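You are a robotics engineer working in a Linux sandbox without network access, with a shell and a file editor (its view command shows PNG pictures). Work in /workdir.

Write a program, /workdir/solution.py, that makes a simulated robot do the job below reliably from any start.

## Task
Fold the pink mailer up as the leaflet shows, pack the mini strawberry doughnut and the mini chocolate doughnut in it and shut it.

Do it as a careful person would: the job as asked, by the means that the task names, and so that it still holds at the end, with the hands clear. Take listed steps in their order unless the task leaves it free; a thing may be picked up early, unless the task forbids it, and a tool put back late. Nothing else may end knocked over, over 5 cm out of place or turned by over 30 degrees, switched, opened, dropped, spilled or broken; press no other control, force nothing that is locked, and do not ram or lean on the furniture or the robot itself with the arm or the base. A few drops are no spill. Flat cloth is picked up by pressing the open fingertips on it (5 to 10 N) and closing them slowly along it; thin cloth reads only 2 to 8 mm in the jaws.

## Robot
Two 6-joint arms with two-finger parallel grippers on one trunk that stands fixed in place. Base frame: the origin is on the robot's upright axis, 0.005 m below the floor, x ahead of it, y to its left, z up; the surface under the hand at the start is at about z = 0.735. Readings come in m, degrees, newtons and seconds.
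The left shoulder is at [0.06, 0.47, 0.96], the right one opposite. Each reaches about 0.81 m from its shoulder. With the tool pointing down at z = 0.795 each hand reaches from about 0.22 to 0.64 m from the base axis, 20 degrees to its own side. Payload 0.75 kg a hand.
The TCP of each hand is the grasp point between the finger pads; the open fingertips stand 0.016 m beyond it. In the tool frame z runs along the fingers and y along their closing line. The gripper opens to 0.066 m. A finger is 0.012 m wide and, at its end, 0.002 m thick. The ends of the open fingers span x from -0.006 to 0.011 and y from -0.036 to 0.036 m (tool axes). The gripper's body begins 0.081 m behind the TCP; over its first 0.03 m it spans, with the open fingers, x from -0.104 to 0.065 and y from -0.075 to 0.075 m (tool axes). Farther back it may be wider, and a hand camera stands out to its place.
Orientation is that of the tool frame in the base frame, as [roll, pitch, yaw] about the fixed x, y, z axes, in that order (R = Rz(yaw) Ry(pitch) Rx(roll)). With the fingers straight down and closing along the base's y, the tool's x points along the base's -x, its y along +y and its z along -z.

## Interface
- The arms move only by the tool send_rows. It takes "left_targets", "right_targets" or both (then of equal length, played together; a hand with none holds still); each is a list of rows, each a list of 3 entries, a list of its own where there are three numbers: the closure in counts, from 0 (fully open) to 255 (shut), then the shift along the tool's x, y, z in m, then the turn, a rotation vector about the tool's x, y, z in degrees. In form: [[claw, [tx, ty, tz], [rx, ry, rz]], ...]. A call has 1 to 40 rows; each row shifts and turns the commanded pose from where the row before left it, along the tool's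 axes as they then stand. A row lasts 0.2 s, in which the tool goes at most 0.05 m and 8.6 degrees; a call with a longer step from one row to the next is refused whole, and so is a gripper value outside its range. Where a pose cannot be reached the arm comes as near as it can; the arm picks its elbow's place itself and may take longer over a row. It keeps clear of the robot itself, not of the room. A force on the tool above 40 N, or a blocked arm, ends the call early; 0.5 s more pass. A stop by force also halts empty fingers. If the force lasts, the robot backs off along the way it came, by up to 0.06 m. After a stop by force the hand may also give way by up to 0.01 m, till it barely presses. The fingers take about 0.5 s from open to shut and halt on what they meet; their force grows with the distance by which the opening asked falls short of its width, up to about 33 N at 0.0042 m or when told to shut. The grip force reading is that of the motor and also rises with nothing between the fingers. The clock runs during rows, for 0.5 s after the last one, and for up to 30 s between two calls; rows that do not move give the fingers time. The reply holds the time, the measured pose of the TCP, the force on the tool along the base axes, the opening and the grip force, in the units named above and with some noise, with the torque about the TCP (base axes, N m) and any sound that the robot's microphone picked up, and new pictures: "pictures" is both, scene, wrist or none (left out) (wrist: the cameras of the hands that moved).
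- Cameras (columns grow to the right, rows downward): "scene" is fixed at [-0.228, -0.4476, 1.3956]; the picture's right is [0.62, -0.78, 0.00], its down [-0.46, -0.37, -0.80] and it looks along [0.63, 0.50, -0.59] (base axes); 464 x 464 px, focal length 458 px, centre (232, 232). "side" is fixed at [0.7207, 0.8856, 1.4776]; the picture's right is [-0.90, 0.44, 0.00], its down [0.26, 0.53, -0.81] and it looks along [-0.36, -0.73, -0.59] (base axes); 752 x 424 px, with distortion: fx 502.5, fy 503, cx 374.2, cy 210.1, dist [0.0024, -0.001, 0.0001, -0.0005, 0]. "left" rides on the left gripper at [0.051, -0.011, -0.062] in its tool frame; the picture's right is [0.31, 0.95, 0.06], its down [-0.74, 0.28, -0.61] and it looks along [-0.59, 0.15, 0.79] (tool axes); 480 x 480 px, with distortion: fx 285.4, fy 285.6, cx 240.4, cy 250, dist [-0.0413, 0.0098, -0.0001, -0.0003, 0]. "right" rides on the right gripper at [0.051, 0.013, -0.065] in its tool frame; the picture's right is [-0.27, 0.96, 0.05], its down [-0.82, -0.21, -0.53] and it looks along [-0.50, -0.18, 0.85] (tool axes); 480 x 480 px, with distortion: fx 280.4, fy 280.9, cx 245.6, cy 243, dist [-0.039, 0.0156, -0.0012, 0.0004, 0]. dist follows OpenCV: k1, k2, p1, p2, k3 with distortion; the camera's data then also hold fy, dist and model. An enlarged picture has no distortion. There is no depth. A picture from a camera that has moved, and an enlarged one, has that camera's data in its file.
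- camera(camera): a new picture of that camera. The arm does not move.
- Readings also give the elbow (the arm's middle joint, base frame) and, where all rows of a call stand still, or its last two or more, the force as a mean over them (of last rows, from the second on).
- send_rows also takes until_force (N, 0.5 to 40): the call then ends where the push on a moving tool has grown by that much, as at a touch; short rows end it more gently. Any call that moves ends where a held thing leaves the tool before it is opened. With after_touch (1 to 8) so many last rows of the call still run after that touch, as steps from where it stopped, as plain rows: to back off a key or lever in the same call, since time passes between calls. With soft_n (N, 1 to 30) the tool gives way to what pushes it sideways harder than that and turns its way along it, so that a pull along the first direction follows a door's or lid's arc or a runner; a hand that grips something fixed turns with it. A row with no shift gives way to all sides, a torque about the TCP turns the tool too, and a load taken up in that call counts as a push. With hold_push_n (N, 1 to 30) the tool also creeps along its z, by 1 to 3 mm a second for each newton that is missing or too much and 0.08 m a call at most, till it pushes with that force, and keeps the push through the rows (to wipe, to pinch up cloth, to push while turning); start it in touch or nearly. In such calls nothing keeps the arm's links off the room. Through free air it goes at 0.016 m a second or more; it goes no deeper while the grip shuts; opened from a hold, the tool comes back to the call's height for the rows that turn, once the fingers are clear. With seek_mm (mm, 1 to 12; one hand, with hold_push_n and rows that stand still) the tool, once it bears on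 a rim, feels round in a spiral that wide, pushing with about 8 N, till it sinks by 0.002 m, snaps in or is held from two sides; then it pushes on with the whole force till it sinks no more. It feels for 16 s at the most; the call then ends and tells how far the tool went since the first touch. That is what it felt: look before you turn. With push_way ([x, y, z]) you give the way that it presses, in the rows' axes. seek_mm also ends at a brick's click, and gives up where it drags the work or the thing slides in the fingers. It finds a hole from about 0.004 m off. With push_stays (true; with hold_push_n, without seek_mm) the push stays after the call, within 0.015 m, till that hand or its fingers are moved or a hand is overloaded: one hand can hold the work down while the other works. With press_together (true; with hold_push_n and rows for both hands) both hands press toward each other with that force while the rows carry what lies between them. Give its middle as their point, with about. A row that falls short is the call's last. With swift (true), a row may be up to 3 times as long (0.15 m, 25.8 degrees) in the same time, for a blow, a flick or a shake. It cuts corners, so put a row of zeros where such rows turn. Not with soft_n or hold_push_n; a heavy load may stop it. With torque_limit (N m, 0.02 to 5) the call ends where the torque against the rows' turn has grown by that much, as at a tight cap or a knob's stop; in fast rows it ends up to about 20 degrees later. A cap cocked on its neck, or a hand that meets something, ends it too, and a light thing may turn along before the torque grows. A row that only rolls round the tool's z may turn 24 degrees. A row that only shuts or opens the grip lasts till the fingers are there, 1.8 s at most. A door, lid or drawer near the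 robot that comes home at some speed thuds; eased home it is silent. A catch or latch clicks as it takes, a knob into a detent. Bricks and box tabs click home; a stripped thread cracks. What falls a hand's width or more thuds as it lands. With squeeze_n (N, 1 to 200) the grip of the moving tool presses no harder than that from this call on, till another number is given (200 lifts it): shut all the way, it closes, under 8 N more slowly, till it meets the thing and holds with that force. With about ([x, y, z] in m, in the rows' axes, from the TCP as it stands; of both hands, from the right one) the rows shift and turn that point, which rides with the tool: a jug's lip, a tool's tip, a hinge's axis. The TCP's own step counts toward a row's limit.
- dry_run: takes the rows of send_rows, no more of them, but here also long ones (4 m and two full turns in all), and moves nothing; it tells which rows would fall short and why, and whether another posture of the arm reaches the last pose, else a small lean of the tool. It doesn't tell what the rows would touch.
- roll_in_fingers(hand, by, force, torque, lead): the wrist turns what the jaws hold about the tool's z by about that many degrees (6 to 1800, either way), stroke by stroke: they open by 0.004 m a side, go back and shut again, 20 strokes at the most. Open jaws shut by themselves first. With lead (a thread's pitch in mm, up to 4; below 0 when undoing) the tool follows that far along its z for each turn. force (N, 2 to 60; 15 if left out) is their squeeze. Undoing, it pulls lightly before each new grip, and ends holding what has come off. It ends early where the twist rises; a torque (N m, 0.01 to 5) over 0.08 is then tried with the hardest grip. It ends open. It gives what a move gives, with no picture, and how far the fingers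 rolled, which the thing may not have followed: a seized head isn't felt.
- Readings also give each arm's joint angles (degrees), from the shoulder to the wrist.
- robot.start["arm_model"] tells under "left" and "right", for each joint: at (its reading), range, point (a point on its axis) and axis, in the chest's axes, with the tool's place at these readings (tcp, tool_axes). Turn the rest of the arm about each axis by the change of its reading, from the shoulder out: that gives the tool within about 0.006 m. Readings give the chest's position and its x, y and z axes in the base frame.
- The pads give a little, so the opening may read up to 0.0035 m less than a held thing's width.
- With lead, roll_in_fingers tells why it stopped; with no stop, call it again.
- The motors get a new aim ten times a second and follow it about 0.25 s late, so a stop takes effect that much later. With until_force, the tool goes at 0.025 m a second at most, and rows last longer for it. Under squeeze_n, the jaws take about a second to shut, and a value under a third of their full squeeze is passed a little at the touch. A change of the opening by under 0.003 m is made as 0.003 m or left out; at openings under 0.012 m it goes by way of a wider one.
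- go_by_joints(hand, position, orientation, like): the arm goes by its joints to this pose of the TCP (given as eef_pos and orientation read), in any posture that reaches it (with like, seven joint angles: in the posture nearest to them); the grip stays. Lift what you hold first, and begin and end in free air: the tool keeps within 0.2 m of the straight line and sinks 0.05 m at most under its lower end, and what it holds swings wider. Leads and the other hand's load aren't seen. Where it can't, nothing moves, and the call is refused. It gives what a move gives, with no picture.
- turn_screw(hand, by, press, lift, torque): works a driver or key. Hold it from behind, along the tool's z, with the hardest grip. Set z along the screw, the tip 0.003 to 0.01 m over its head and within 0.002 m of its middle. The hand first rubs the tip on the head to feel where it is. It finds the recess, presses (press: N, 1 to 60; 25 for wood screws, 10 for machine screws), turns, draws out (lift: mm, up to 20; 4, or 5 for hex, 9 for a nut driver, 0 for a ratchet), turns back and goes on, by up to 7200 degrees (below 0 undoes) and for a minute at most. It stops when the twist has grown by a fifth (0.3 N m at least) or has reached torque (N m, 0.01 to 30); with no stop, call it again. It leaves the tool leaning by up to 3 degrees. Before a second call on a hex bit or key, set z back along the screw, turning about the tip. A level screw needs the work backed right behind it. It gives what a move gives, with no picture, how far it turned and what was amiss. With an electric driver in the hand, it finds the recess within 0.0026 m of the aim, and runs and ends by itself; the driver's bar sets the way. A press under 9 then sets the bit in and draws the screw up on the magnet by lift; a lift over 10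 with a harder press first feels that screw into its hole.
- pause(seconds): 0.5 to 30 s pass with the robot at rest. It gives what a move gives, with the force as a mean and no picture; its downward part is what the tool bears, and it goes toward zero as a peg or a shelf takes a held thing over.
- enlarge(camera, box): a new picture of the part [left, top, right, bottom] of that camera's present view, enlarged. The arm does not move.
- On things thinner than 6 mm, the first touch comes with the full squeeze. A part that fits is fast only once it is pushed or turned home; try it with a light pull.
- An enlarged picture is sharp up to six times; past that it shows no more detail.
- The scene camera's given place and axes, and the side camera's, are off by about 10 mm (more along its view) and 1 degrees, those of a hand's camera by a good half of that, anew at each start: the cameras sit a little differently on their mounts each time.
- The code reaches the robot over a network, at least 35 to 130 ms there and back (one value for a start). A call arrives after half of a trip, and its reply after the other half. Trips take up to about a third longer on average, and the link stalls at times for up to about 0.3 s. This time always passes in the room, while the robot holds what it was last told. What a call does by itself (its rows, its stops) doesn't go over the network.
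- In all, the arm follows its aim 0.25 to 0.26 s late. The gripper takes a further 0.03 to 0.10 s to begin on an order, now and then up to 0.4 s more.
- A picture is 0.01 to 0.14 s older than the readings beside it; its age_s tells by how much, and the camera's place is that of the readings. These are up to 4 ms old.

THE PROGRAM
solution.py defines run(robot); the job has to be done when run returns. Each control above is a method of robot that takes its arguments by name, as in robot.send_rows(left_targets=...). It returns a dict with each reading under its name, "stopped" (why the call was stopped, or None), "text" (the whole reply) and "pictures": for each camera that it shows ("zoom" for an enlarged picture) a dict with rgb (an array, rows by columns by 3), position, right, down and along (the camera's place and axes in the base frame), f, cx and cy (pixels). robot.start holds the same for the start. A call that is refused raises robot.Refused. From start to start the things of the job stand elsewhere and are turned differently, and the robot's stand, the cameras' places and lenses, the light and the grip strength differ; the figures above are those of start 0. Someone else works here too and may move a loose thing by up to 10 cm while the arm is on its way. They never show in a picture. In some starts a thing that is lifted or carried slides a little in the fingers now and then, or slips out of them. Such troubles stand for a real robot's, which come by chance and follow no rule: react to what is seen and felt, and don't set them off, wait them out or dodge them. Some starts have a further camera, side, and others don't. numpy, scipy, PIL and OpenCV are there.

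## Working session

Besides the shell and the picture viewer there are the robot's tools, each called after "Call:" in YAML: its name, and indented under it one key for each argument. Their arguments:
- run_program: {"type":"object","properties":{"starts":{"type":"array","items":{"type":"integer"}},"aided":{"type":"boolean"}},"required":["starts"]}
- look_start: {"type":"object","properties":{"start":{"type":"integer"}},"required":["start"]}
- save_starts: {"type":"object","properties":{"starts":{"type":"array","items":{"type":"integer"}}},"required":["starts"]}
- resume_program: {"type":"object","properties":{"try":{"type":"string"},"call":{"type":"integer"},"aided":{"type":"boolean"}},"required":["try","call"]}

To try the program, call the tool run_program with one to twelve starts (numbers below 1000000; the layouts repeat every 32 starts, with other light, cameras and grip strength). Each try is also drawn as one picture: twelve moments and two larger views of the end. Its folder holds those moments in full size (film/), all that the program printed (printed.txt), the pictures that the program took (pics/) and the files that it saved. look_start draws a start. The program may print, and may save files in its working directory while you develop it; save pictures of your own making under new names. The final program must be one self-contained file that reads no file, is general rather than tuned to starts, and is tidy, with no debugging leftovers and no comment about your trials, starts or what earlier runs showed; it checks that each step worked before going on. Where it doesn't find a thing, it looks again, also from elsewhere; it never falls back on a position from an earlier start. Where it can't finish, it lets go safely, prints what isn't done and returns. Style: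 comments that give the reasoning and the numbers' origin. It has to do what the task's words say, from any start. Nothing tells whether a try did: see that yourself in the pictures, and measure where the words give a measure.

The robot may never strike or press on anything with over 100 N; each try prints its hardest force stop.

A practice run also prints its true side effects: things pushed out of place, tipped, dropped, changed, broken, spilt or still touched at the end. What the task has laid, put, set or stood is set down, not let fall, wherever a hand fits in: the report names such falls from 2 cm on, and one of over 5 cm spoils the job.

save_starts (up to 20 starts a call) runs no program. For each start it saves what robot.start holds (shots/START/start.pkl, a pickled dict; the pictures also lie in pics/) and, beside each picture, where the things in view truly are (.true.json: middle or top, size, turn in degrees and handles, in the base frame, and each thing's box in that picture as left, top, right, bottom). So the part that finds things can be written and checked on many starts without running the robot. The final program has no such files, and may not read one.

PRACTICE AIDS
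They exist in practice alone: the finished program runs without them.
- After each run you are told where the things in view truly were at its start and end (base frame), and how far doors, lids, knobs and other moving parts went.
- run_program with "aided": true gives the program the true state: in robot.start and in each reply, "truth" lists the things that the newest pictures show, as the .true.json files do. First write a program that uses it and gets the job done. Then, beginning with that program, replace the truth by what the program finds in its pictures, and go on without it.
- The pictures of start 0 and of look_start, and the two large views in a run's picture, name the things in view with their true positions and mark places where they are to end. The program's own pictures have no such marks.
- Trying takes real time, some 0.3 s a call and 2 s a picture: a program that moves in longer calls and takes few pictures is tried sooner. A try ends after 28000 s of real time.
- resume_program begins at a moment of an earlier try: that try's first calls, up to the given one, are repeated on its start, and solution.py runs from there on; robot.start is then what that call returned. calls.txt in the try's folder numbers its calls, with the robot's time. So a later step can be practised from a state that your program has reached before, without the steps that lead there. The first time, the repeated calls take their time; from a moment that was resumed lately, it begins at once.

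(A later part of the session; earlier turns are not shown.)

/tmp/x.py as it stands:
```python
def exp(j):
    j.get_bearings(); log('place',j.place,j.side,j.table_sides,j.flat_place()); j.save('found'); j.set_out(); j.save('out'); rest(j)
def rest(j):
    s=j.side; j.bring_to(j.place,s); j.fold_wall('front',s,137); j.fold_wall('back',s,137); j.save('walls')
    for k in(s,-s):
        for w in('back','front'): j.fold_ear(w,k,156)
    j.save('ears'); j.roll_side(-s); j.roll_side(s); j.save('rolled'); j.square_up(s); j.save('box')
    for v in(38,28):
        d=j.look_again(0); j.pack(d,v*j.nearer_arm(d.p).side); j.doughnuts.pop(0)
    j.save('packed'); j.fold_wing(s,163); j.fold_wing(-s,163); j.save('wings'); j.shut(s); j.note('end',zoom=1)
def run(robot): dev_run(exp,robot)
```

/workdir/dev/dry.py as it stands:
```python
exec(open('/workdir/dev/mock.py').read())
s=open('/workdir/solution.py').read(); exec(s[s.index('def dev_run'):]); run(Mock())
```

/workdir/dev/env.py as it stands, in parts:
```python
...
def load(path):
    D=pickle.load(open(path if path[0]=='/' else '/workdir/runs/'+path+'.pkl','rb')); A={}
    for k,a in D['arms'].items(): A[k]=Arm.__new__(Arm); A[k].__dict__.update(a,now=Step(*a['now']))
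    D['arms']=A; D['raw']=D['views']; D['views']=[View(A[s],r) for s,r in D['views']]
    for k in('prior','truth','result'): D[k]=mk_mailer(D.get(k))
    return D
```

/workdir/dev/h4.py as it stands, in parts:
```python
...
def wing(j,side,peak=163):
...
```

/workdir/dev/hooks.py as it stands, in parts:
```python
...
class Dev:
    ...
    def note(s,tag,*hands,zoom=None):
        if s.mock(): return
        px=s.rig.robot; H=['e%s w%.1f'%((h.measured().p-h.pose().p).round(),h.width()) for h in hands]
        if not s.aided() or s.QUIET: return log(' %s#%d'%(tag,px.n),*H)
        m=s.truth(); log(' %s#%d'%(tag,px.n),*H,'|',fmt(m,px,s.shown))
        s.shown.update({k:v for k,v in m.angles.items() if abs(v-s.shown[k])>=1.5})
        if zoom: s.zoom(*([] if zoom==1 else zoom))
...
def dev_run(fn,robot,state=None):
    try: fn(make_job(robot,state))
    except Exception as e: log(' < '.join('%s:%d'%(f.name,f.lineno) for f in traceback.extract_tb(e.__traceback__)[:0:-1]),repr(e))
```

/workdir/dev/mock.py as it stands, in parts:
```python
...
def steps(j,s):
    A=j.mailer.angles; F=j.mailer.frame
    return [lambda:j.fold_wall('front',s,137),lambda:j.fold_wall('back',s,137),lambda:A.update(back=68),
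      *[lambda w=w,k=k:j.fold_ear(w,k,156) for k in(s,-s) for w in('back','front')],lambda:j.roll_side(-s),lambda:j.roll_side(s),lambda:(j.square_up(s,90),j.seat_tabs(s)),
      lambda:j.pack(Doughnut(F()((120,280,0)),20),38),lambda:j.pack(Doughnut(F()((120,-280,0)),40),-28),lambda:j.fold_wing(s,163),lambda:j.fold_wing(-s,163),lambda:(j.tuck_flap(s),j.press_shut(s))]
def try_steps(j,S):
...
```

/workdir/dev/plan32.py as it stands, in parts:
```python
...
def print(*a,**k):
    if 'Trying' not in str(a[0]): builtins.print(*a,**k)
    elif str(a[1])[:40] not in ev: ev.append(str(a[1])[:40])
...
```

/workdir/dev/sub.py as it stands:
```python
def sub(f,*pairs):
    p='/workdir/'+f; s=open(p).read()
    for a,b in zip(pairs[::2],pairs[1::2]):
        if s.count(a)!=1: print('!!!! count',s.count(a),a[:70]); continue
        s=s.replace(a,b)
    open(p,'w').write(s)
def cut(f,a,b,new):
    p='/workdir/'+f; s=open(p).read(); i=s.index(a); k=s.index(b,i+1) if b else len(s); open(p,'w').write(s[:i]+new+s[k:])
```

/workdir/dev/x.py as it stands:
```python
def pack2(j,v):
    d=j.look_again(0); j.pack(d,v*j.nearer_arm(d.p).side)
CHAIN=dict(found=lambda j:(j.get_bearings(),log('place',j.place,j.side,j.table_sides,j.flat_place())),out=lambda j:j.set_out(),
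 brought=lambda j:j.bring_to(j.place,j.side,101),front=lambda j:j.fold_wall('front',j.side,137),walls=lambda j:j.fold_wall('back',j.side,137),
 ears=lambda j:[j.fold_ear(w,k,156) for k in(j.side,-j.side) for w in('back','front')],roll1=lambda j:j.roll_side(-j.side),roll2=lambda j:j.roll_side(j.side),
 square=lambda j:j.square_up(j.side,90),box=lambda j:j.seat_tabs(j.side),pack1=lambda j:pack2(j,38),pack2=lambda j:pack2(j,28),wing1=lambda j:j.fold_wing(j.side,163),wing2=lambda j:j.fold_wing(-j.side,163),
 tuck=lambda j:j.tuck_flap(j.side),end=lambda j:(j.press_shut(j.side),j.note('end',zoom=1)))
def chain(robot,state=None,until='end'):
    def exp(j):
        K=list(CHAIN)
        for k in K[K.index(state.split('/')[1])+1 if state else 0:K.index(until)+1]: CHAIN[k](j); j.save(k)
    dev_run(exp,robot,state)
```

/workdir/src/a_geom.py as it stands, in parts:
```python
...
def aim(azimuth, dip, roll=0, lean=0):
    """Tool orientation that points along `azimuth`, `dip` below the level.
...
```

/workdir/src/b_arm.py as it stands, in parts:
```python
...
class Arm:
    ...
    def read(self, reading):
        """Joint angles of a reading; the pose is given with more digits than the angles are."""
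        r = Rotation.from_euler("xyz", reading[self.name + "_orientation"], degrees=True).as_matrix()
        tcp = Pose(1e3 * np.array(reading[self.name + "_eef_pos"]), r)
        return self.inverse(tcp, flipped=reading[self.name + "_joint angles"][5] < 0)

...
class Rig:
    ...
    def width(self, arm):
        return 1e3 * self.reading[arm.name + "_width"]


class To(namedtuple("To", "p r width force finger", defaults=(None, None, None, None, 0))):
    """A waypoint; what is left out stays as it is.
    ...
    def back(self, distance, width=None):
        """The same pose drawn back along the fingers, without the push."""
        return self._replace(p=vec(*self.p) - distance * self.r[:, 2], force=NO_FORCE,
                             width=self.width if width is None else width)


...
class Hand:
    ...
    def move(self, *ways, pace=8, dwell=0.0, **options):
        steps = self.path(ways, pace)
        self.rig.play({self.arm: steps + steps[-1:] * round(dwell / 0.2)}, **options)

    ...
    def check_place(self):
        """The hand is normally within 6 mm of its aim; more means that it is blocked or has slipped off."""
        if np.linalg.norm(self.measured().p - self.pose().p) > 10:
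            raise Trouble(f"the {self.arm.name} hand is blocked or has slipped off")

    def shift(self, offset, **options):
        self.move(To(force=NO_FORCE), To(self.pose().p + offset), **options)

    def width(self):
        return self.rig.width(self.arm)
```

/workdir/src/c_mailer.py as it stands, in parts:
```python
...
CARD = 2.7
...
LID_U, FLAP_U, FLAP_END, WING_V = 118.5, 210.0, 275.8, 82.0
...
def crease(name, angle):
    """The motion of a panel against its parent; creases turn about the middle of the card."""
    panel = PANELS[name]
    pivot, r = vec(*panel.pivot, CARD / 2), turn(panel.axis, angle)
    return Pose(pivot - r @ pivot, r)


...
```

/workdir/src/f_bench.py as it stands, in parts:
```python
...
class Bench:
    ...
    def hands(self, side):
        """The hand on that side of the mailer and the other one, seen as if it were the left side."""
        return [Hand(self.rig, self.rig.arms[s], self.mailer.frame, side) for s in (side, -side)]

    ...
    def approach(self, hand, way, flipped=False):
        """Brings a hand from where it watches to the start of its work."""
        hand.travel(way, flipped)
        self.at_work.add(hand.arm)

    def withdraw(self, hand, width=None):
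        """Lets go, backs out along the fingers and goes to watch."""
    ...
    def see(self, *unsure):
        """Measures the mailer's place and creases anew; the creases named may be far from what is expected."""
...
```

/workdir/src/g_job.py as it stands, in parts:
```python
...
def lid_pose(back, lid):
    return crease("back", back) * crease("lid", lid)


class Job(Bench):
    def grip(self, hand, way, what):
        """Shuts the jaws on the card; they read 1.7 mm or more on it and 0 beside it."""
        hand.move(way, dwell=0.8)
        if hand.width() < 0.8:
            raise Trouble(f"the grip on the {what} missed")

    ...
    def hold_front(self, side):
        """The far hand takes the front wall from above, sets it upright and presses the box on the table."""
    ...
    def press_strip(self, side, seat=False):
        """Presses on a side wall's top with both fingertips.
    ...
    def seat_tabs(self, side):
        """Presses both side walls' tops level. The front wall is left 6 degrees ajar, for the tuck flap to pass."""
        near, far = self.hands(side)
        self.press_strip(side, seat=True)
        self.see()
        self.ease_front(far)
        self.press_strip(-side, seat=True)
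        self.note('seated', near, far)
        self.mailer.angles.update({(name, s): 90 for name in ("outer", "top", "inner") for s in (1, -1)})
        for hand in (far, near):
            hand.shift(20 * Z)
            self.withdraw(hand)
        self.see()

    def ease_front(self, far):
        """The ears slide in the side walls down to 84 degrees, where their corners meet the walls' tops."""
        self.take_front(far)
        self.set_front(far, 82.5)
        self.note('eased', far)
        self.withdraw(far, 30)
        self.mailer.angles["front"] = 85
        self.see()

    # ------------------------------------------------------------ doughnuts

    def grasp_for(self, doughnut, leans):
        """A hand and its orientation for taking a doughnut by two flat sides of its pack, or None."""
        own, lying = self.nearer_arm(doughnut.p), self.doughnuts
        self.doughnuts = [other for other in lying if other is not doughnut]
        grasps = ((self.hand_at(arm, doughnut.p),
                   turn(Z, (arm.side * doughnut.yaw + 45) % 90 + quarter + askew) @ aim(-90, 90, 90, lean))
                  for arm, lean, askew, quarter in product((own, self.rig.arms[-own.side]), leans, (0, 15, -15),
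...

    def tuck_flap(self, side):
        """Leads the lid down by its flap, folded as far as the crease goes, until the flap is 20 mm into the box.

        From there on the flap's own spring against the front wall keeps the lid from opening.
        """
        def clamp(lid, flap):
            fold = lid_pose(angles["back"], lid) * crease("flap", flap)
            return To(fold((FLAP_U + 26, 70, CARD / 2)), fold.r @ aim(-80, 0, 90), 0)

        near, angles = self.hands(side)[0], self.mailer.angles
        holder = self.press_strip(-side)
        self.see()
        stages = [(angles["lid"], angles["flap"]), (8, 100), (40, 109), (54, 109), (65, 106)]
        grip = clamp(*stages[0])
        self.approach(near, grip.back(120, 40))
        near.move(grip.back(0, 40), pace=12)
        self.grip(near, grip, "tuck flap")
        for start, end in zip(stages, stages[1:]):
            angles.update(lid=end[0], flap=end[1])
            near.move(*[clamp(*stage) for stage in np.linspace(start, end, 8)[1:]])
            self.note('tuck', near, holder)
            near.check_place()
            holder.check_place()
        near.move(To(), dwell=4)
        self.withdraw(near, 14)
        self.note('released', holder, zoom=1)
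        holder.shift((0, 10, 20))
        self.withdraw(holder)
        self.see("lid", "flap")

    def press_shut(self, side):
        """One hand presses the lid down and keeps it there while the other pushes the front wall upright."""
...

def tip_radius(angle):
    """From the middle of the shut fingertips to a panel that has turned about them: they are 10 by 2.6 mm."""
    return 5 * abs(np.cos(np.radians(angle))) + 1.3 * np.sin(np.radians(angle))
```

View /workdir/start0/pics/000_scene.png

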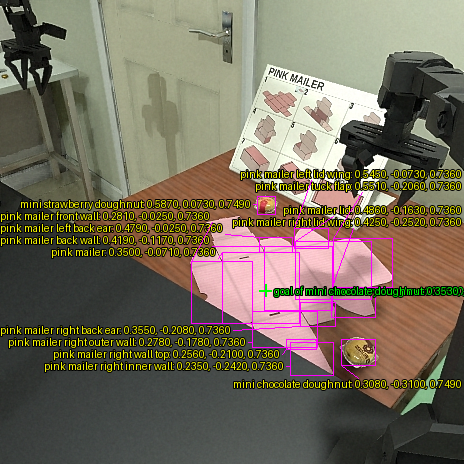

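View /workdir/pics/leaf.png

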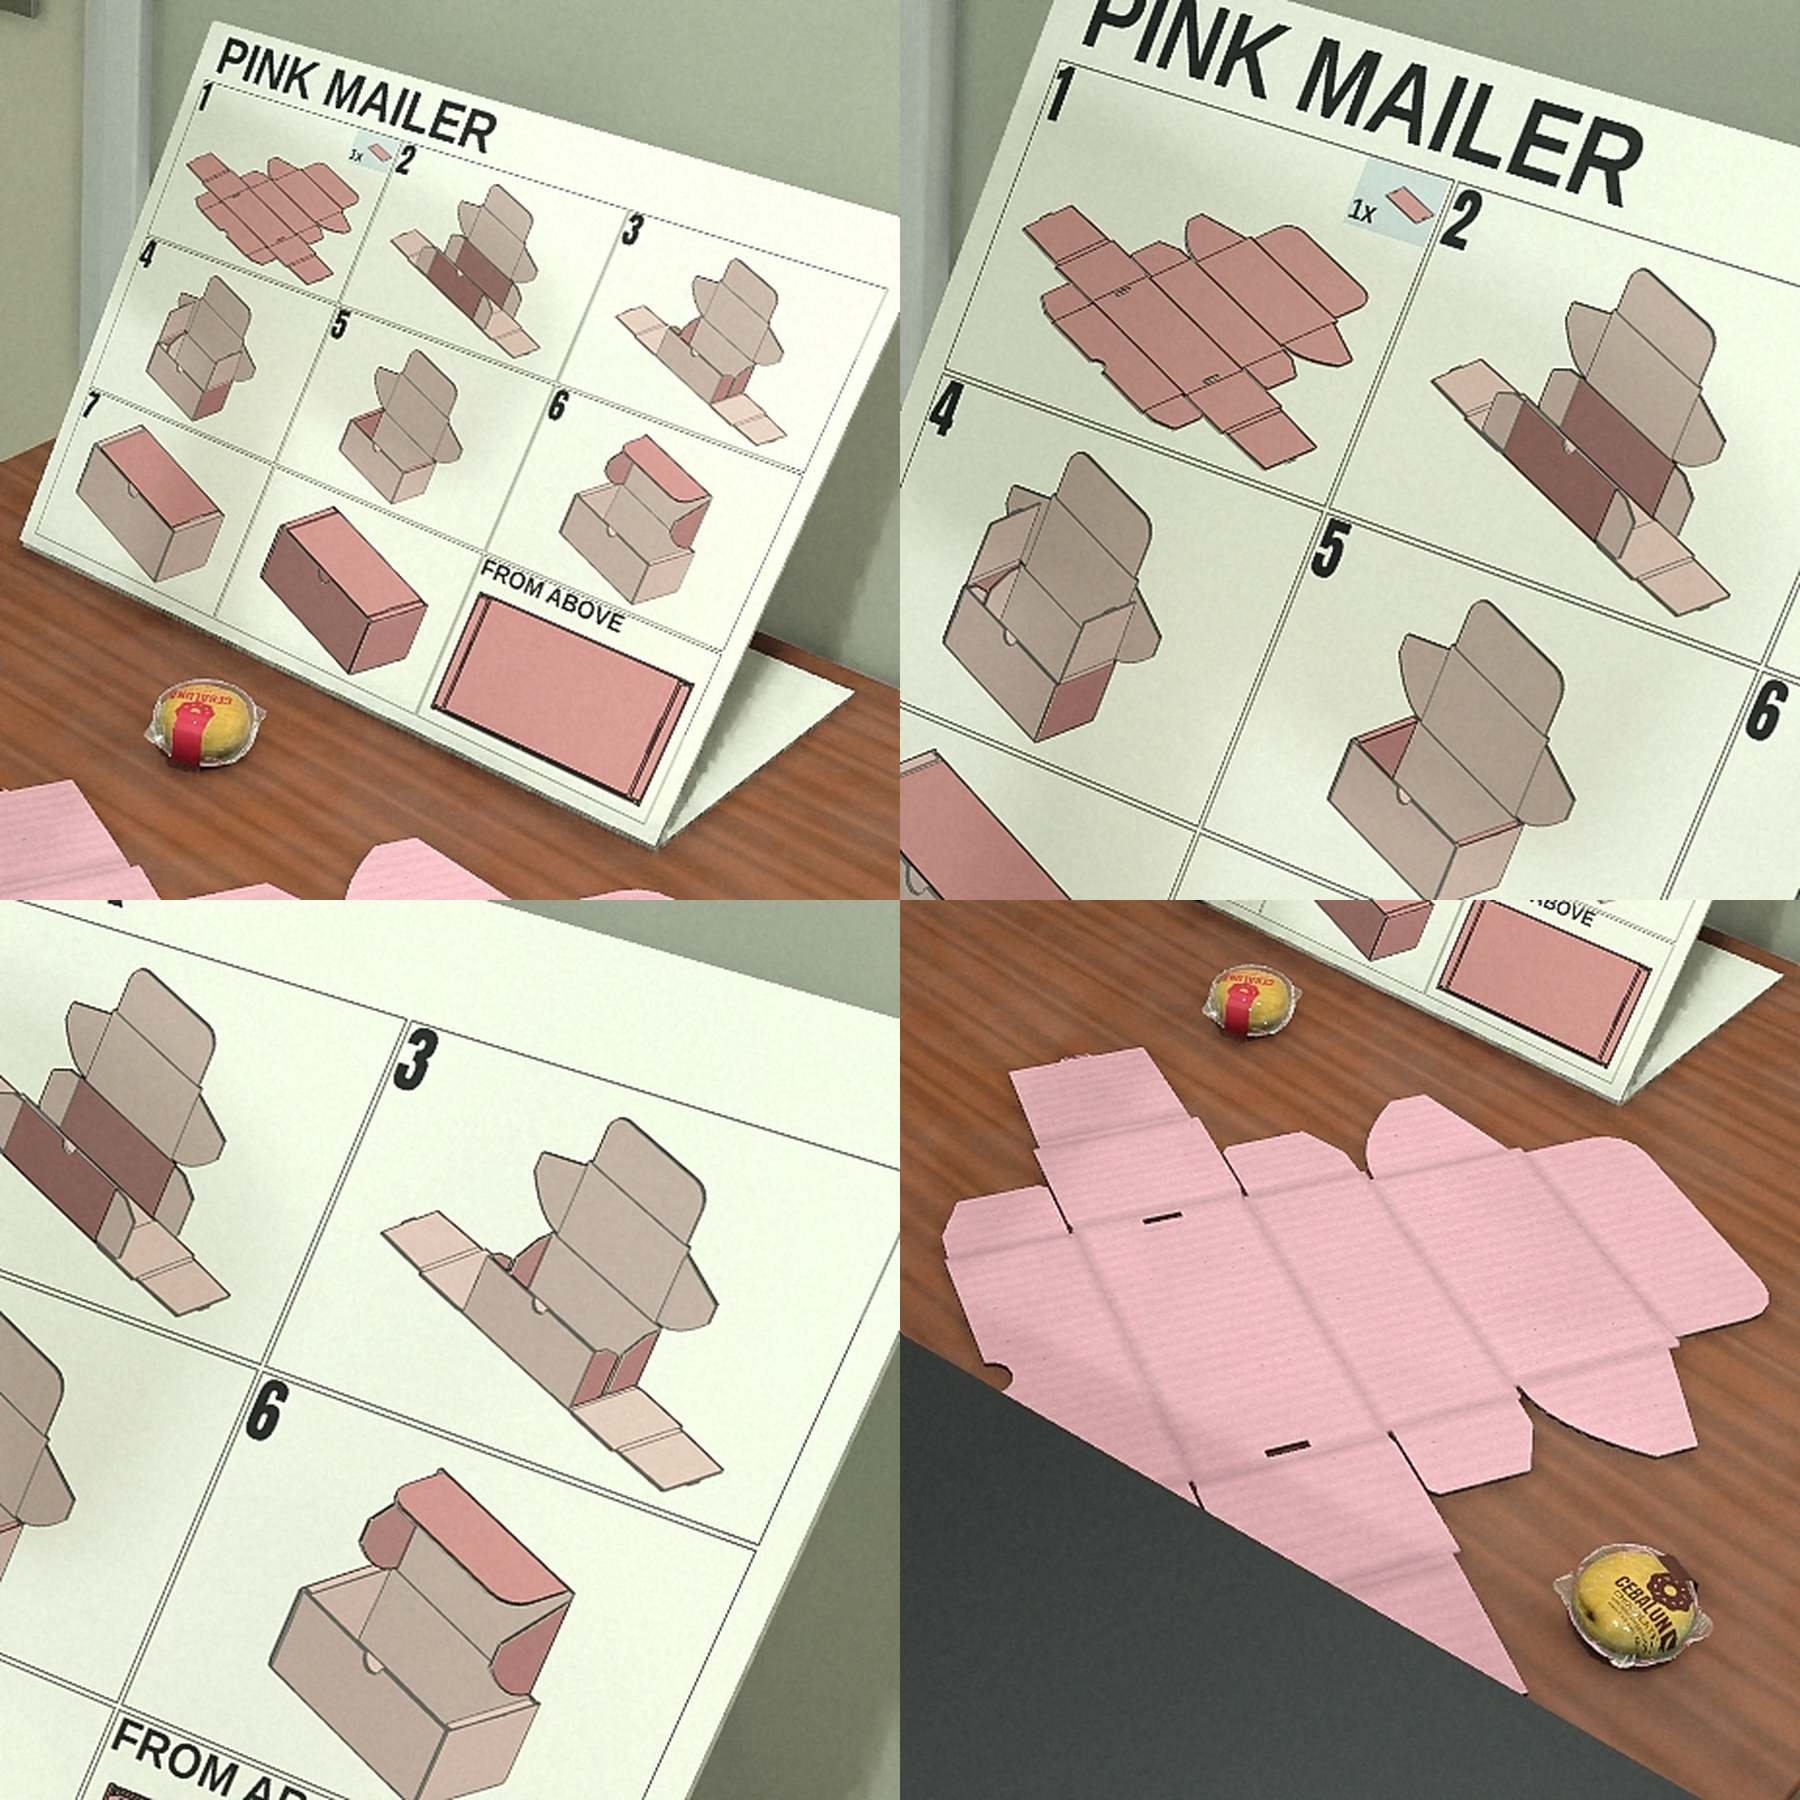

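```bash
cd /workdir && cat runs/051_start12/log.txt | cut -c1-250; echo; cat runs/057_start25/log.txt | cut -c1-200 | tail -32; echo; cat runs/062_start25/log.txt | cut -c1-200; echo;  cat runs/061_start25/log.txt | cut -c1-200; python3 - <<'E'
import json
T=json.load(open('shots/25/pics/'+[f for f in __import__('os').listdir('shots/25/pics') if 'scene' in f and 'true' in f][0]))
T=T if isinstance(T,list) else T.get('things',T)
for t in T:
    if any(k in t['name'] for k in('flap','front wall','lid')) and 'wing' not in t['name'] or t['name']=='pink mailer': print(t)
E
```

```text
strip#451 [ -1. -89.  78.] e[-1. -0. -1.] w55.2 | (380.4 5.2 -4.0) Rw=98
flap#457 [113.  69. 174.] e[1. 0. 0.] w1.7 | (380.4 5.2 -4.0) 
folded#460 [ 83.  69. 160.] e[ 0. -0.  1.] w2.0 | (381.1 5.4 -4.3) back=67 lid=5 flap=94
lid#463 [ 19.  69. 141.] e[-0.  0.  1.] w2.0 | (381.7 5.4 -4.6) back=69 lid=44
lid#466 [-10.  70. 101.] e[ 1.  1. -0.] w2.0 | (382.4 5.5 -5.2) lid=75
in#469 [-38.  71.  86.] e[-0.  2. -2.] w2.5 | (372.4 9.5 -0.8) tilt3 back=74 lid=83 Lw=103 Lt=93 Li=86 Rbe=91
rim#472 [-39.  72.  84.] e[-0.  3.  0.] w2.5 | (372.3 9.9 -0.9) tilt3 Lw=105
SAVED tucked 474
let go#477 [-39.  71.  83.] e[-1.  2.  0.] w2.5 | (368.3 8.2 -2.8) tilt3 flap=97 Rbe=89 Rt=92 Ri=87
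touch#484 [-17. -11. 103.] e[ 1. -1. -3.] w0.0 | (365.2 6.7 -4.0) tilt3 
out#488 [-16. -11. 103.] e[ 1. -1. -3.] w0.0 | (364.4 5.6 -5.3) flap=88 Lw=98
down#491 [-23.  -8.  90.] e[ 5.  2. 14.] w0.0 | (363.3 8.4 -5.6) back=76 lid=92 flap=84 Lt=90 Li=89 Rt=90 Ri=89
strip#497 [ -1. -89.  78.] e[-1.  0. -1.] w54.9 | (367.3 7.1 -4.9) back=90 flap=88 Lt=86 Li=94 Rt=82 Ri=97
pressed#500 [-36. -11.  72.] e[-5. -1. -2.] w0.0 | (364.0 6.3 -6.8) 
up#505 | (363.9 6.3 -6.8) 
end#510 | (363.9 6.3 -6.8) 

fold_ear#463 0.86 (362.1 -19.5 -1.4) Lfe=98 ERR  Rbe-4
SAVED ears 463
 rolled#473 e[2. 3. 1.] w37.8 | (362.1 -21.0 -0.8) Lfe=93 Lo=90 Lt=99 Li=61
  >>#475 stopped in row 9 (left hand): the held thing left the tool; the commanded pose is now the measured one
 pinch#479 e[-0.  0. -0.] w8.3 | (362.1 -20.6 -0.8) Lfe=90 Lt=72 Li=108
  >>#480 heard: click
 tilt#482 e[4. 2. 2.] w15.4 | (364.3 -22.0 -1.9) tilt1 Lt=81 Li=99
roll_side#492 0.82 (361.2 -21.1 -0.1)  ERR  Lfe+10
SAVED roll1 492
hold_front#501 0.79 (363.0 -17.9 -0.7)  ERR 
hold_front#509 0.79 (361.0 -17.4 -0.5) tilt1  ERR [ 1.   3.3 -0.1] Lo-6
  RESCUED
 rolled#519 e[ 3.  1. -0.] w39.7 | (363.7 -13.7 0.2) front=89 Rfe=90 Ro=89 Rt=98 Ri=61
 pinch#524 e[ 2. -2.  1.] w8.3 | (363.1 -15.4 -0.2) Rt=75 Ri=106
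  >>#525 heard: click
 tilt#527 e[4. 1. 1.] w16.3 | (364.4 -15.1 0.1) Rt=81 Ri=99
roll_side#537 0.82 (364.0 -15.7 -0.0) tilt1  ERR [0.8 1.7 0.4] Lo-6
SAVED roll2 537
 squared#545 e[-9. -3. -5.] w0.0 | (356.9 -20.1 -3.1) tilt4 front=91 back=91
 let go#555 | (357.3 -19.7 -3.0) tilt3 
square_up#564 0.74 (358.6 -19.7 -2.4)  ERR  Lo-6 Ro-7
square_up#588 0.79 (366.4 -23.9 -2.2) Lw=-2 Rt=95 Ri=84 ERR 
SAVED box 588
nut [502. 171.] [502. 170. 270.]
 picked#601 e[-1.  0. -2.] w53.4 | (365.9 -23.9 -2.2) lid=-2
 in#608 e[  1. -11.  33.] w53.4 | (277.2 -117.5 18.9) lid=11 Lw=1
pack#620 0.69 (261.1 -129.2 25.9) lid=1 ERR [ 3.4  5.5 -3.8]
  RESCUED
SAVED pack1 620
nut [ 506. -297.] [ 506. -298.    3.]
 picked#633 e[-2.  0. -2.] w50.9 | (261.1 -129.3 25.8) 
solve:301 < path:327 < move:335 < pack:1372 < pack2:1749 < <lambda>:1753 < exp:1758 Trouble('the right hand has no room at [ 271. -155.  754.]')

exp#724 0.63 (354.1 -21.0 1.5) Lt=93 Li=87 ERR 
 85#732 e[ 0. -2. -0.] w2.6 e[-3. -0. -3.] w49.9 | (353.0 -23.7 1.5) front=86 Li=85
 80#735 e[ 3. -2.  1.] w2.6 e[-3. -0. -3.] w49.9 | (352.5 -24.1 1.1) front=84
 76#738 e[-1. -3. -0.] w2.6 e[ -7.   5. -21.] w49.9 | (343.8 -25.4 1.2) tilt12 front=89
exp#746 0.73 (349.4 -25.7 -0.5)  ERR [ 0.3 -2.2  0. ]
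 [ 90.  -1. 100.]#753 e[0. 0. 0.] w1.9 e[ -7.   5. -21.] w49.9 | (382.5 -25.7 -0.2) tilt4 lid=16 flap=79
 [ 90.  40. 109.]#756 e[-0.  0. -1.] w1.9 e[ -7.   5. -21.] w49.9 | (373.3 -25.0 0.2) tilt14 lid=44 flap=90
 [ 90.  55. 109.]#759 e[-1.  1. -2.] w1.9 e[ -7.   5. -21.] w49.9 | (403.9 -27.1 -0.7) tilt69 lid=21 flap=72
 [ 90.  65. 106.]#762 e[-1.  1. -2.] w1.9 e[ -7.   5. -21.] w49.9 | (400.1 -27.6 -0.9) tilt75 
exp#779 0.28 (404.8 -30.3 1.2) tilt90 flap=50 ERR [-55.1   2.5  -1.7] lid+38 flap+50
  RESCUED
SAVED in 781

exp#724 0.62 (354.1 -21.0 1.5) Lt=95 Li=84 ERR 
 (89.40046374508613, -0.07697009155732402, 100)#731 e[-2. -2.  0.] w1.9 e[-5. -1. -2.] w60.2 | (355.8 -19.9 2.6) lid=5 flap=95
 (91, 35, 100)#734 e[ 1. -1. -1.] w1.9 e[-5. -1. -2.] w59.8 | (354.9 -20.0 2.4) lid=38 flap=96 Lw=104
 (91, 35, 112)#737 e[-2. -1. -2.] w1.9 e[-5. -1. -2.] w59.8 | (355.8 -19.8 2.9) lid=40 flap=104 Lw=106
 (91, 35, 118)#740 e[-4. -2. -4.] w2.2 e[-5. -1. -2.] w59.8 | (357.2 -18.9 3.8) lid=43 Lw=112
 (91, 35, 124)#743 e[-6. -2. -6.] w2.9 e[-5. -0. -2.] w59.8 | (358.1 -18.4 4.2) lid=45 flap=106 Lw=116
 (91, 35, 110)#746 e[ 0. -2. -1.] w1.9 e[-5. -1. -2.] w59.8 | (356.3 -19.2 3.4) lid=40 flap=104 Lw=110
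 (85, 41, 110)#749 e[-3. -2. -2.] w1.9 e[-5. -1. -2.] w59.8 | (358.4 -18.5 4.6) Lw=112
 (79, 47, 110)#752 e[-5. -2. -1.] w1.9 e[-5. -0. -2.] w59.8 | (360.7 -17.7 5.5) lid=42
 (73, 53, 110)#755 e[-6. -2.  1.] w1.9 e[-4. -0. -2.] w59.8 | (363.1 -16.9 6.6) 
 (79, 53, 110)#758 e[-2. -2. -0.] w2.2 e[-4. -0. -2.] w59.8 | (362.4 -17.0 6.6) lid=46 Lw=120
 (80, 62, 110)#761 e[ 4. -2.  7.] w3.2 e[-4.  0. -2.] w59.8 | (362.4 -17.1 6.6) lid=49 flap=106 Lw=126
 (84, 68, 106)#764 e[13. -2. 21.] w5.1 e[-4. -0. -2.] w59.8 | (362.0 -17.1 6.6) Lw=127
{'name': 'pink mailer', 'centre': [0.289, -0.044, 0.735], 'size': [0.186, 0.095, 0.003], 'yaw': -125.0, 'tilt': 0, 'foot_top_z': [0.734, 0.737], 'box': [225, 237, 302, 327]}
{'name': 'pink mailer lid', 'centre': [0.424, -0.139, 0.735], 'moves': 'turns', 'axis': [-0.58, -0.82, 0.0], 'pivot': [0.386, -0.113, 0.735], 'now': -0.0, 'shut_open': [90.0, 0.0], 'box': [129, 227, 209, 303]}
{'name': 'pink mailer tuck flap', 'centre': [0.487, -0.184, 0.735], 'handles': [[0.507, -0.198, 0.735]], 'moves': 'turns', 'axis': [-0.58, -0.82, 0.0], 'pivot': [0.461, -0.165, 0.735], 'now': -0.0, 'shut_open': [90.0, 0.0], 'box': [97, 225, 160, 291]}
{'name': 'pink mailer front wall', 'centre': [0.222, 0.003, 0.735], 'moves': 'turns', 'axis': [0.58, 0.82, 0.0], 'pivot': [0.251, -0.017, 0.735], 'now': 0.0, 'shut_open': [90.0, 0.0], 'box': [287, 246, 340, 334]}
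```

```bash
cd /workdir && cat > /tmp/e.py <<'E'
def exp(j):
    near,far=j.hands(j.side); A=j.mailer.angles
    def clamp(lid,flap):
        fold=lid_pose(A['back'],lid)*crease('flap',flap)
        return To(fold((FLAP_U+26,66,CARD/2)),fold.r@aim(-85,0,90),0)
    g=clamp(A['lid'],0); j.approach(near,g.back(120,40)); near.move(g.back(0,40),pace=12); j.grip(near,g,'flap')
    last=(A['lid'],0)
    for st in((8,60),(8,100),(8,112),(8,125),(8,140),(8,155)):
        near.move(*[clamp(*s) for s in np.linspace(last,st,6)[1:]]); last=st; j.note(str(st),near,far)
        if near.width()>3: break
def run(robot): dev_run(exp,robot,'057_start25/roll2')
E
dev/mk < /tmp/e.py; python3 dev/dry.py 2>&1 | tail -5
```

```text
(no output)
```

Call:
resume_program:
  try: "057_start25"
  call: 537
  aided: true

```text
start 25: the program ran to its end; ended at 921 s after 22 calls; force stops 0; side effects: gift front is still touched; gift flap is still touched; gift lid is still touched; gift right dust is still touched; picture: runs/064_start25/film.png
truly, at the start (base frame, m): pink mailer middle [0.289, -0.044, 0.735], turned -125.0 degrees; mini strawberry doughnut middle [0.447, -0.284, 0.748], turned -93.0 degrees; pink mailer inside top [0.293, -0.047, 0.737], turned -125.0 degrees; mini chocolate doughnut middle [0.452, 0.17, 0.748], turned -166.0 degrees; pink mailer right lid wing middle [0.361, -0.226, 0.735], turned to 0.0 degrees (shut 90.0, open 0.0); pink mailer right back ear middle [0.292, -0.182, 0.735], turned to 0.0 degrees (shut 90.0, open 0.0); pink mailer lid middle [0.424, -0.139, 0.735], turned to -0.0 degrees (shut 90.0, open 0.0); pink mailer back wall middle [0.357, -0.092, 0.735], turned to -0.0 degrees (shut 90.0, open 0.0); pink mailer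 tuck flap middle [0.487, -0.184, 0.735], turned to -0.0 degrees (shut 90.0, open 0.0); pink mailer right outer wall middle [0.215, -0.15, 0.735], turned to -0.0 degrees (shut 90.0, open 0.0); pink mailer left front ear middle [0.287, 0.093, 0.735], turned to -0.0 degrees (shut 90.0, open 0.0); pink mailer right wall top middle [0.193, -0.182, 0.735], turned to -0.0 degrees (shut 90.0, open 0.0); pink mailer front wall middle [0.222, 0.003, 0.735], turned to 0.0 degrees (shut 90.0, open 0.0); pink mailer left outer wall middle [0.364, 0.061, 0.735], turned to -0.0 degrees (shut 90.0, open 0.0); pink mailer left lid wing middle [0.485, -0.05, 0.735], turned to 0.0 degrees (shut 90.0, open 0.0); pink mailer right inner wall middle [0.171, -0.213, 0.735], turned to -0.0 degrees (shut 90.0, open 0.0)
truly, at the end (base frame, m): pink mailer middle [0.366, -0.013, 0.735], turned -88.0 degrees; mini strawberry doughnut middle [0.504, -0.297, 0.748], turned -89.0 degrees; pink mailer inside top [0.37, -0.013, 0.737], turned -88.0 degrees; mini chocolate doughnut middle [0.499, 0.173, 0.748], turned -168.0 degrees; pink mailer right lid wing middle [0.477, -0.111, 0.838], turned to -38.2 degrees (shut 90.0, open 0.0); pink mailer left front ear middle [0.334, 0.076, 0.77], turned to 89.4 degrees (shut 90.0, open 0.0); pink mailer front wall middle [0.317, -0.015, 0.77], turned to 87.5 degrees (shut 90.0, open 0.0); pink mailer left wall top middle [0.362, 0.077, 0.807], turned to 80.9 degrees (shut 90.0, open 0.0); pink mailer left inner wall middle [0.362, 0.073, 0.773], turned to 98.5 degrees (shut 90.0, open 0.0); pink mailer left outer wall middle [0.362, 0.08, 0.771], turned to 89.6 degrees (shut 90.0, open 0.0); pink mailer tuck flap middle [0.437, -0.01, 0.864], turned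 to 138.6 degrees (shut 90.0, open 0.0); pink mailer lid middle [0.457, -0.009, 0.84], turned to 28.4 degrees (shut 90.0, open 0.0); pink mailer right back ear middle [0.419, -0.101, 0.775], turned to 89.9 degrees (shut 90.0, open 0.0); pink mailer right wall top middle [0.37, -0.103, 0.807], turned to 81.1 degrees (shut 90.0, open 0.0); pink mailer left back ear middle [0.411, 0.079, 0.775], turned to 89.8 degrees (shut 90.0, open 0.0); pink mailer right inner wall middle [0.37, -0.099, 0.773], turned to 98.3 degrees (shut 90.0, open 0.0)
truly, parts that move: pink mailer right lid wing turns from 90 (shut) to 0 (open) degrees: 0 at the start, -38.2 to 0 on the way, -38.2 at the end; pink mailer right back ear turns from 90 (shut) to 0 (open) degrees: 0 at the start, 0 to 89.9 on the way, 89.9 at the end; pink mailer lid turns from 90 (shut) to 0 (open) degrees: -0 at the start, -2.5 to 28.4 on the way, 28.4 at the end; pink mailer back wall turns from 90 (shut) to 0 (open) degrees: -0 at the start, -0 to 65.5 on the way, 64.8 at the end; pink mailer tuck flap turns from 90 (shut) to 0 (open) degrees: -0 at the start, -0 to 138.6 on the way, 138.6 at the end; pink mailer right outer wall turns from 90 (shut) to 0 (open) degrees: -0 at the start, -0 to 89.6 on the way, 89.6 at the end; pink mailer left front ear turns from 90 (shut) to 0 (open) degrees: -0 at the start, -0 to 89.4 on the way, 89.4 at the end; pink mailer right wall top turns from 90 (shut) to 0 (open) degrees: -0 at the start, -0 to 81.1 on the way, 81.1 at the end
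```

```bash
cd /workdir && dev/last
```

```text
/workdir/runs/064_start25
 (8, 60)#544 e[-1 -0 1] w1.9 e[2 -1 -0] w2.2 | (364.0 -15.7 0.2) lid=8 flap=58
 (8, 100)#547 e[-1 -0 1] w1.9 e[2 -1 -0] w2.2 | (364.3 -15.6 0.0) flap=100 Rw=-18
 (8, 112)#550 e[-0 -1 0] w1.9 e[2 -1 -0] w2.2 | (364.3 -15.6 0.0) flap=112 Rw=-23
 (8, 125)#553 e[0 -1 0] w1.9 e[2 -1 -0] w2.2 | (364.7 -15.3 0.3) flap=125 Rw=-29
 (8, 140)#556 e[-1 -3 2] w1.9 e[2 -1 -0] w2.6 | (365.6 -14.7 1.0) lid=10 flap=136 Rw=-33
 (8, 155)#559 e[-5 -5 0] w2.2 e[3 -1 -0] w2.6 | (371.5 -13.6 2.5) front=88 lid=28 flap=139 Rw=-38
```

```bash
cd /workdir
cat > /tmp/p.py <<'E'
exec(open('/workdir/dev/sub.py').read())
cut('src/g_job.py','    def tuck_flap(self, side):','\n\ndef tip_radius','''    def shut_lid(self, side):
        """Pinches lid and flap together from outside, leads the flap into the box and presses the lid home.

        The flap passes the front wall from 111 degrees on, and meets the edges of the wings at 115.
        """
        def pinch(lid, flap, tighter=0, push=0, gap=0):
            fold = lid_pose(angles["back"], lid)
            on_lid, on_flap = fold((FLAP_U - 31, 50, 0)), (fold * crease("flap", flap))((FLAP_U + 31, 50, 0))
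            r = (fold * crease("flap", flap / 2)).r @ aim(-90, -25)
            return To((on_lid + on_flap) / 2 + (5 + gap) * r[:, 0], r, np.linalg.norm(on_flap - on_lid) - tighter,
                      -push * Z)

        def lead(*stages, **options):
            near.move(*[pinch(*stage) for pair in zip(stages, stages[1:]) for stage in np.linspace(*pair, 7)[1:]],
                      **options)
            angles.update(lid=stages[-1][0], flap=90)
            self.note('lead', near, holder, zoom=1)

        near, angles = self.hands(side)[0], self.mailer.angles
        holder = self.press_strip(-side)
        self.see()
        start = angles["lid"], angles["flap"], 0, 0
        self.approach(near, pinch(*start, gap=15).back(80))
        near.move(pinch(*start, gap=12), pace=15)
        folded, tucked, shut = (35, 115, 6, 1), (62, 115, 6, 2), (91, 30, 0, 8)
        near.move(pinch(*start), pace=4)
        lead(start, folded, squeeze_n=10, dwell=1)
        lead(folded, tucked)
        near.check_place()
        lead(tucked, (64, 85, 0, 2), (78, 45, 0, 3))
        holder.shift((0, 10, 20))
        self.withdraw(holder)
        lead((78, 45, 0, 3), shut, dwell=6, squeeze_n=200)
        near.shift(25 * Z)
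        self.withdraw(near)
        self.see("lid", "flap")
''')
sub('src/g_job.py','''        """Presses both side walls' tops level. The front wall is left 6 degrees ajar, for the tuck flap to pass."""''','''        """Presses both side walls' tops level."""''','''        self.ease_front(far)\n''','')
cut('src/g_job.py','    def ease_front','    # ------------------------------------------------------------ doughnuts','')
sub('dev/x.py',"tuck=lambda j:j.tuck_flap(j.side),end=lambda j:(j.press_shut(j.side),j.note('end',zoom=1)))","end=lambda j:(j.shut_lid(j.side),j.note('end',zoom=1)))")
E
python3 /tmp/p.py; sed -i 's/lambda:(j.tuck_flap(s),j.press_shut(s))/lambda:j.shut_lid(s)/' dev/mock.py; dev/go "'058_start25/wing2'"; python3 dev/dry.py 2>&1 | tail
```

```text
(no output)
```

Call:
resume_program:
  try: "058_start25"
  call: 717
  aided: true

```text
start 25: the program ran to its end; ended at 1272 s after 22 calls; force stops 0; side effects: gift lid is still touched; gift left dust is still touched; gift left roll is still touched; gift flap is still touched; picture: runs/065_start25/film.png
truly, at the start (base frame, m): pink mailer middle [0.289, -0.044, 0.735], turned -125.0 degrees; mini strawberry doughnut middle [0.447, -0.284, 0.748], turned -93.0 degrees; pink mailer inside top [0.293, -0.047, 0.737], turned -125.0 degrees; mini chocolate doughnut middle [0.452, 0.17, 0.748], turned -166.0 degrees; pink mailer right lid wing middle [0.361, -0.226, 0.735], turned to 0.0 degrees (shut 90.0, open 0.0); pink mailer right back ear middle [0.292, -0.182, 0.735], turned to 0.0 degrees (shut 90.0, open 0.0); pink mailer lid middle [0.424, -0.139, 0.735], turned to -0.0 degrees (shut 90.0, open 0.0); pink mailer back wall middle [0.357, -0.092, 0.735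], turned to -0.0 degrees (shut 90.0, open 0.0); pink mailer tuck flap middle [0.487, -0.184, 0.735], turned to -0.0 degrees (shut 90.0, open 0.0); pink mailer right outer wall middle [0.215, -0.15, 0.735], turned to -0.0 degrees (shut 90.0, open 0.0); pink mailer left front ear middle [0.287, 0.093, 0.735], turned to -0.0 degrees (shut 90.0, open 0.0); pink mailer right wall top middle [0.193, -0.182, 0.735], turned to -0.0 degrees (shut 90.0, open 0.0); pink mailer front wall middle [0.222, 0.003, 0.735], turned to 0.0 degrees (shut 90.0, open 0.0); pink mailer left outer wall middle [0.364, 0.061, 0.735], turned to -0.0 degrees (shut 90.0, open 0.0); pink mailer left lid wing middle [0.485, -0.05, 0.735], turned to 0.0 degrees (shut 90.0, open 0.0); pink mailer right inner wall middle [0.171, -0.213, 0.735], turned to -0.0 degrees (shut 90.0, open 0.0)
truly, at the end (base frame, m): pink mailer middle [0.352, -0.018, 0.735], turned -88.0 degrees; mini strawberry doughnut middle [0.352, -0.045, 0.751], turned -88.0 degrees; pink mailer inside top [0.356, -0.018, 0.737], turned -88.0 degrees; mini chocolate doughnut middle [0.354, 0.032, 0.751], turned -169.0 degrees; pink mailer left wall top middle [0.349, 0.072, 0.806], turned to 95.4 degrees (shut 90.0, open 0.0); pink mailer left lid wing middle [0.351, 0.041, 0.809], turned to 156.5 degrees (shut 90.0, open 0.0); pink mailer left outer wall middle [0.349, 0.076, 0.771], turned to 89.6 degrees (shut 90.0, open 0.0); pink mailer left inner wall middle [0.349, 0.069, 0.771], turned to 84.0 degrees (shut 90.0, open 0.0); pink mailer right wall top middle [0.355, -0.108, 0.806], turned to 94.7 degrees (shut 90.0, open 0.0); pink mailer right lid wing middle [0.351, -0.096, 0.794], turned to 98.8 degrees (shut 90.0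, open 0.0); pink mailer lid middle [0.355, -0.018, 0.819], turned to 73.1 degrees (shut 90.0, open 0.0); pink mailer tuck flap middle [0.28, -0.02, 0.84], turned to 1.5 degrees (shut 90.0, open 0.0); pink mailer right inner wall middle [0.355, -0.104, 0.771], turned to 84.7 degrees (shut 90.0, open 0.0); pink mailer right front ear middle [0.328, -0.109, 0.769], turned to 89.4 degrees (shut 90.0, open 0.0); pink mailer right outer wall middle [0.355, -0.111, 0.771], turned to 89.6 degrees (shut 90.0, open 0.0); pink mailer right back ear middle [0.381, -0.107, 0.769], turned to 89.4 degrees (shut 90.0, open 0.0)
truly, parts that move: pink mailer right lid wing turns from 90 (shut) to 0 (open) degrees: 0 at the start, 0 to 99 on the way, 98.8 at the end; pink mailer right back ear turns from 90 (shut) to 0 (open) degrees: 0 at the start, 0 to 89.4 on the way, 89.4 at the end; pink mailer lid turns from 90 (shut) to 0 (open) degrees: -0 at the start, -0.1 to 73.1 on the way, 73.1 at the end; pink mailer back wall turns from 90 (shut) to 0 (open) degrees: -0 at the start, -0 to 89.6 on the way, 89.6 at the end; pink mailer tuck flap turns from 90 (shut) to 0 (open) degrees: -0 at the start, -0 to 1.5 on the way, 1.5 at the end; pink mailer right outer wall turns from 90 (shut) to 0 (open) degrees: -0 at the start, -0 to 89.6 on the way, 89.6 at the end; pink mailer left front ear turns from 90 (shut) to 0 (open) degrees: -0 at the start, -0 to 89.4 on the way, 89.4 at the end; pink mailer right wall top turns from 90 (shut) to 0 (open) degrees: -0 at the start, -0 to 94.8 on the way, 94.7 at the end
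```

```bash
cd /workdir && dev/last 4 380
```

```text
/workdir/runs/065_start25
shut_lid#724 0.62 (354.0 -19.2 1.9) tilt2 Lt=95 Li=84 ERR [-0.3 -2.8 -0.3]
 lead#732 e[0 -0 2] w29.4 e[-4 -1 -2] w37.8 | (353.2 -18.7 1.5) lid=54 flap=2 Lw=105
 lead#737 e[4 -1 16] w28.5 e[-3 -0 -3] w37.8 | (353.6 -18.3 1.6) lid=73 Lw=156
check_place:419 < shut_lid:1521 < <lambda>:1836 < exp:1840 Trouble('the right hand is blocked or has slipped off')
```

View /workdir/pics/m.png

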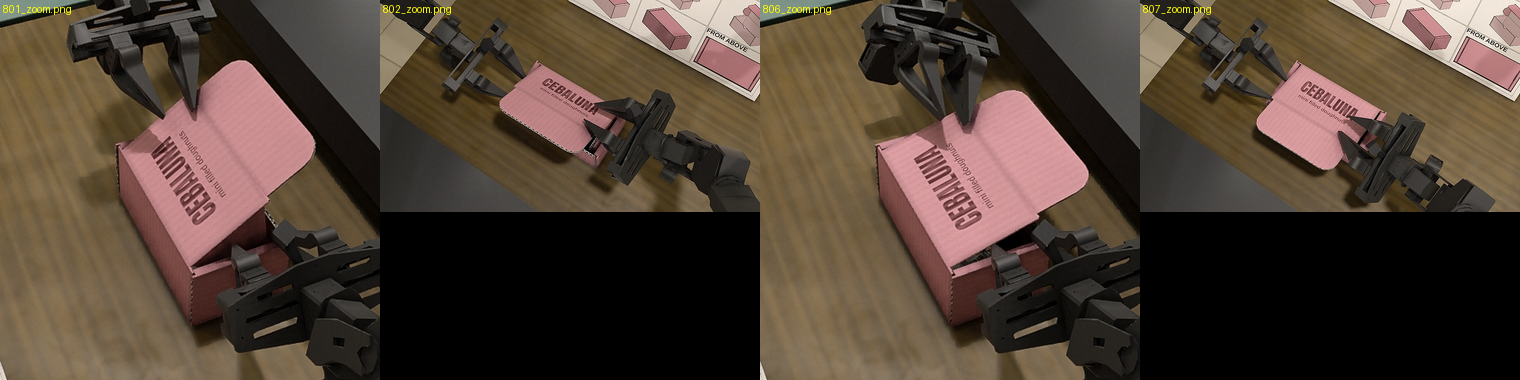

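```bash
cd /workdir && cat > /tmp/p.py <<'E'
exec(open('/workdir/dev/sub.py').read())
cut('src/g_job.py','    def shut_lid(self, side):','\n\ndef tip_radius','''    def fold_flap(self, side):
        """Turns the tuck flap by its edge as far as the finger has room before the wing."""
        def clamp(lid, flap):
            fold = lid_pose(angles["back"], lid) * crease("flap", flap)
            return To(fold((FLAP_U + 28, 70, CARD / 2)), fold.r @ aim(-80, 0, 90), 0)

        near, far = self.hands(side)
        self.hold_front(side)
        angles = self.mailer.angles
        start, peak, rest = (angles["lid"], angles["flap"]), (6, 104), (3, 62)
        self.approach(near, clamp(*start).back(120, 40))
        near.move(clamp(*start).back(0, 40), pace=12)
        self.grip(near, clamp(*start), "tuck flap")
        near.move(*[clamp(*stage) for stage in np.linspace(start, peak, 8)[1:]], dwell=5)
        self.note('flap', near, far)
        near.move(*[clamp(*stage) for stage in np.linspace(peak, rest, 4)[1:]])
        angles["lid"], angles["flap"] = rest
        self.withdraw(near, 20)
        self.withdraw(far, 30)
        self.see("flap")

    def shut_lid(self, side):
        """Pinches lid and flap together from outside, leads the flap into the box and presses the lid home.

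        The flap passes the front wall from 111 degrees on, and meets the edges of the wings at 115.
        """
        def pinch(lid, flap, tighter=0, push=0, gap=0):
            fold = lid_pose(angles["back"], lid)
            on_lid, on_flap = fold((FLAP_U - 31, 0, 0)), (fold * crease("flap", flap))((FLAP_U + 31, 0, 0))
            r = (fold * crease("flap", flap / 2)).r @ aim(-90, -35)
            return To((on_lid + on_flap) / 2 + (5 + gap) * r[:, 0], r, np.linalg.norm(on_flap - on_lid) - tighter,
                      -push * Z)

        def lead(*stages, **options):
            near.move(*[pinch(*stage) for pair in zip(stages, stages[1:]) for stage in np.linspace(*pair, 7)[1:]],
                      **options)
            angles.update(lid=stages[-1][0], flap=90)
            self.note('lead', near, zoom=[('scene',)])

        near, angles = self.hands(side)[0], self.mailer.angles
        start = angles["lid"], angles["flap"], 0, 0
        self.approach(near, pinch(*start, gap=15).back(100))
        near.move(pinch(*start, gap=12), pace=15)
        bent, folded, tucked, shut = (18, 75, 0, 3), (25, 115, 6, 3), (62, 115, 6, 3), (91, 30, 0, 8)
        near.move(pinch(*start), pace=4)
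        lead(start, bent, folded, squeeze_n=10, dwell=1)
        lead(folded, tucked)
        near.check_place()
        lead(tucked, (64, 85, 0, 3), (78, 45, 0, 4))
        lead((78, 45, 0, 4), shut, dwell=6, squeeze_n=200)
        near.shift(25 * Z)
        self.withdraw(near)
        self.see("lid", "flap")
''')
sub('dev/x.py',"end=lambda j:(j.shut_lid","flap=lambda j:j.fold_flap(j.side),end=lambda j:(j.shut_lid")
E
python3 /tmp/p.py; sed -i 's/lambda:j.shut_lid(s)/lambda:(j.fold_flap(s),j.shut_lid(s))/' dev/mock.py; dev/go "'063_start25/wing2'"; python3 dev/dry.py 2>&1 | tail
```

```text
!! lead:426 right card 5 flap/rail
```

```bash
cd /workdir && sed -i 's/fold((FLAP_U - 31, 0, 0)), (fold \* crease("flap", flap))((FLAP_U + 31, 0, 0))/fold((FLAP_U - 31, 15, 0)), (fold * crease("flap", flap))((FLAP_U + 31, 15, 0))/' src/g_job.py; dev/go "'063_start25/wing2'"; python3 dev/dry.py 2>&1 | tail
```

```text
(no output)
```

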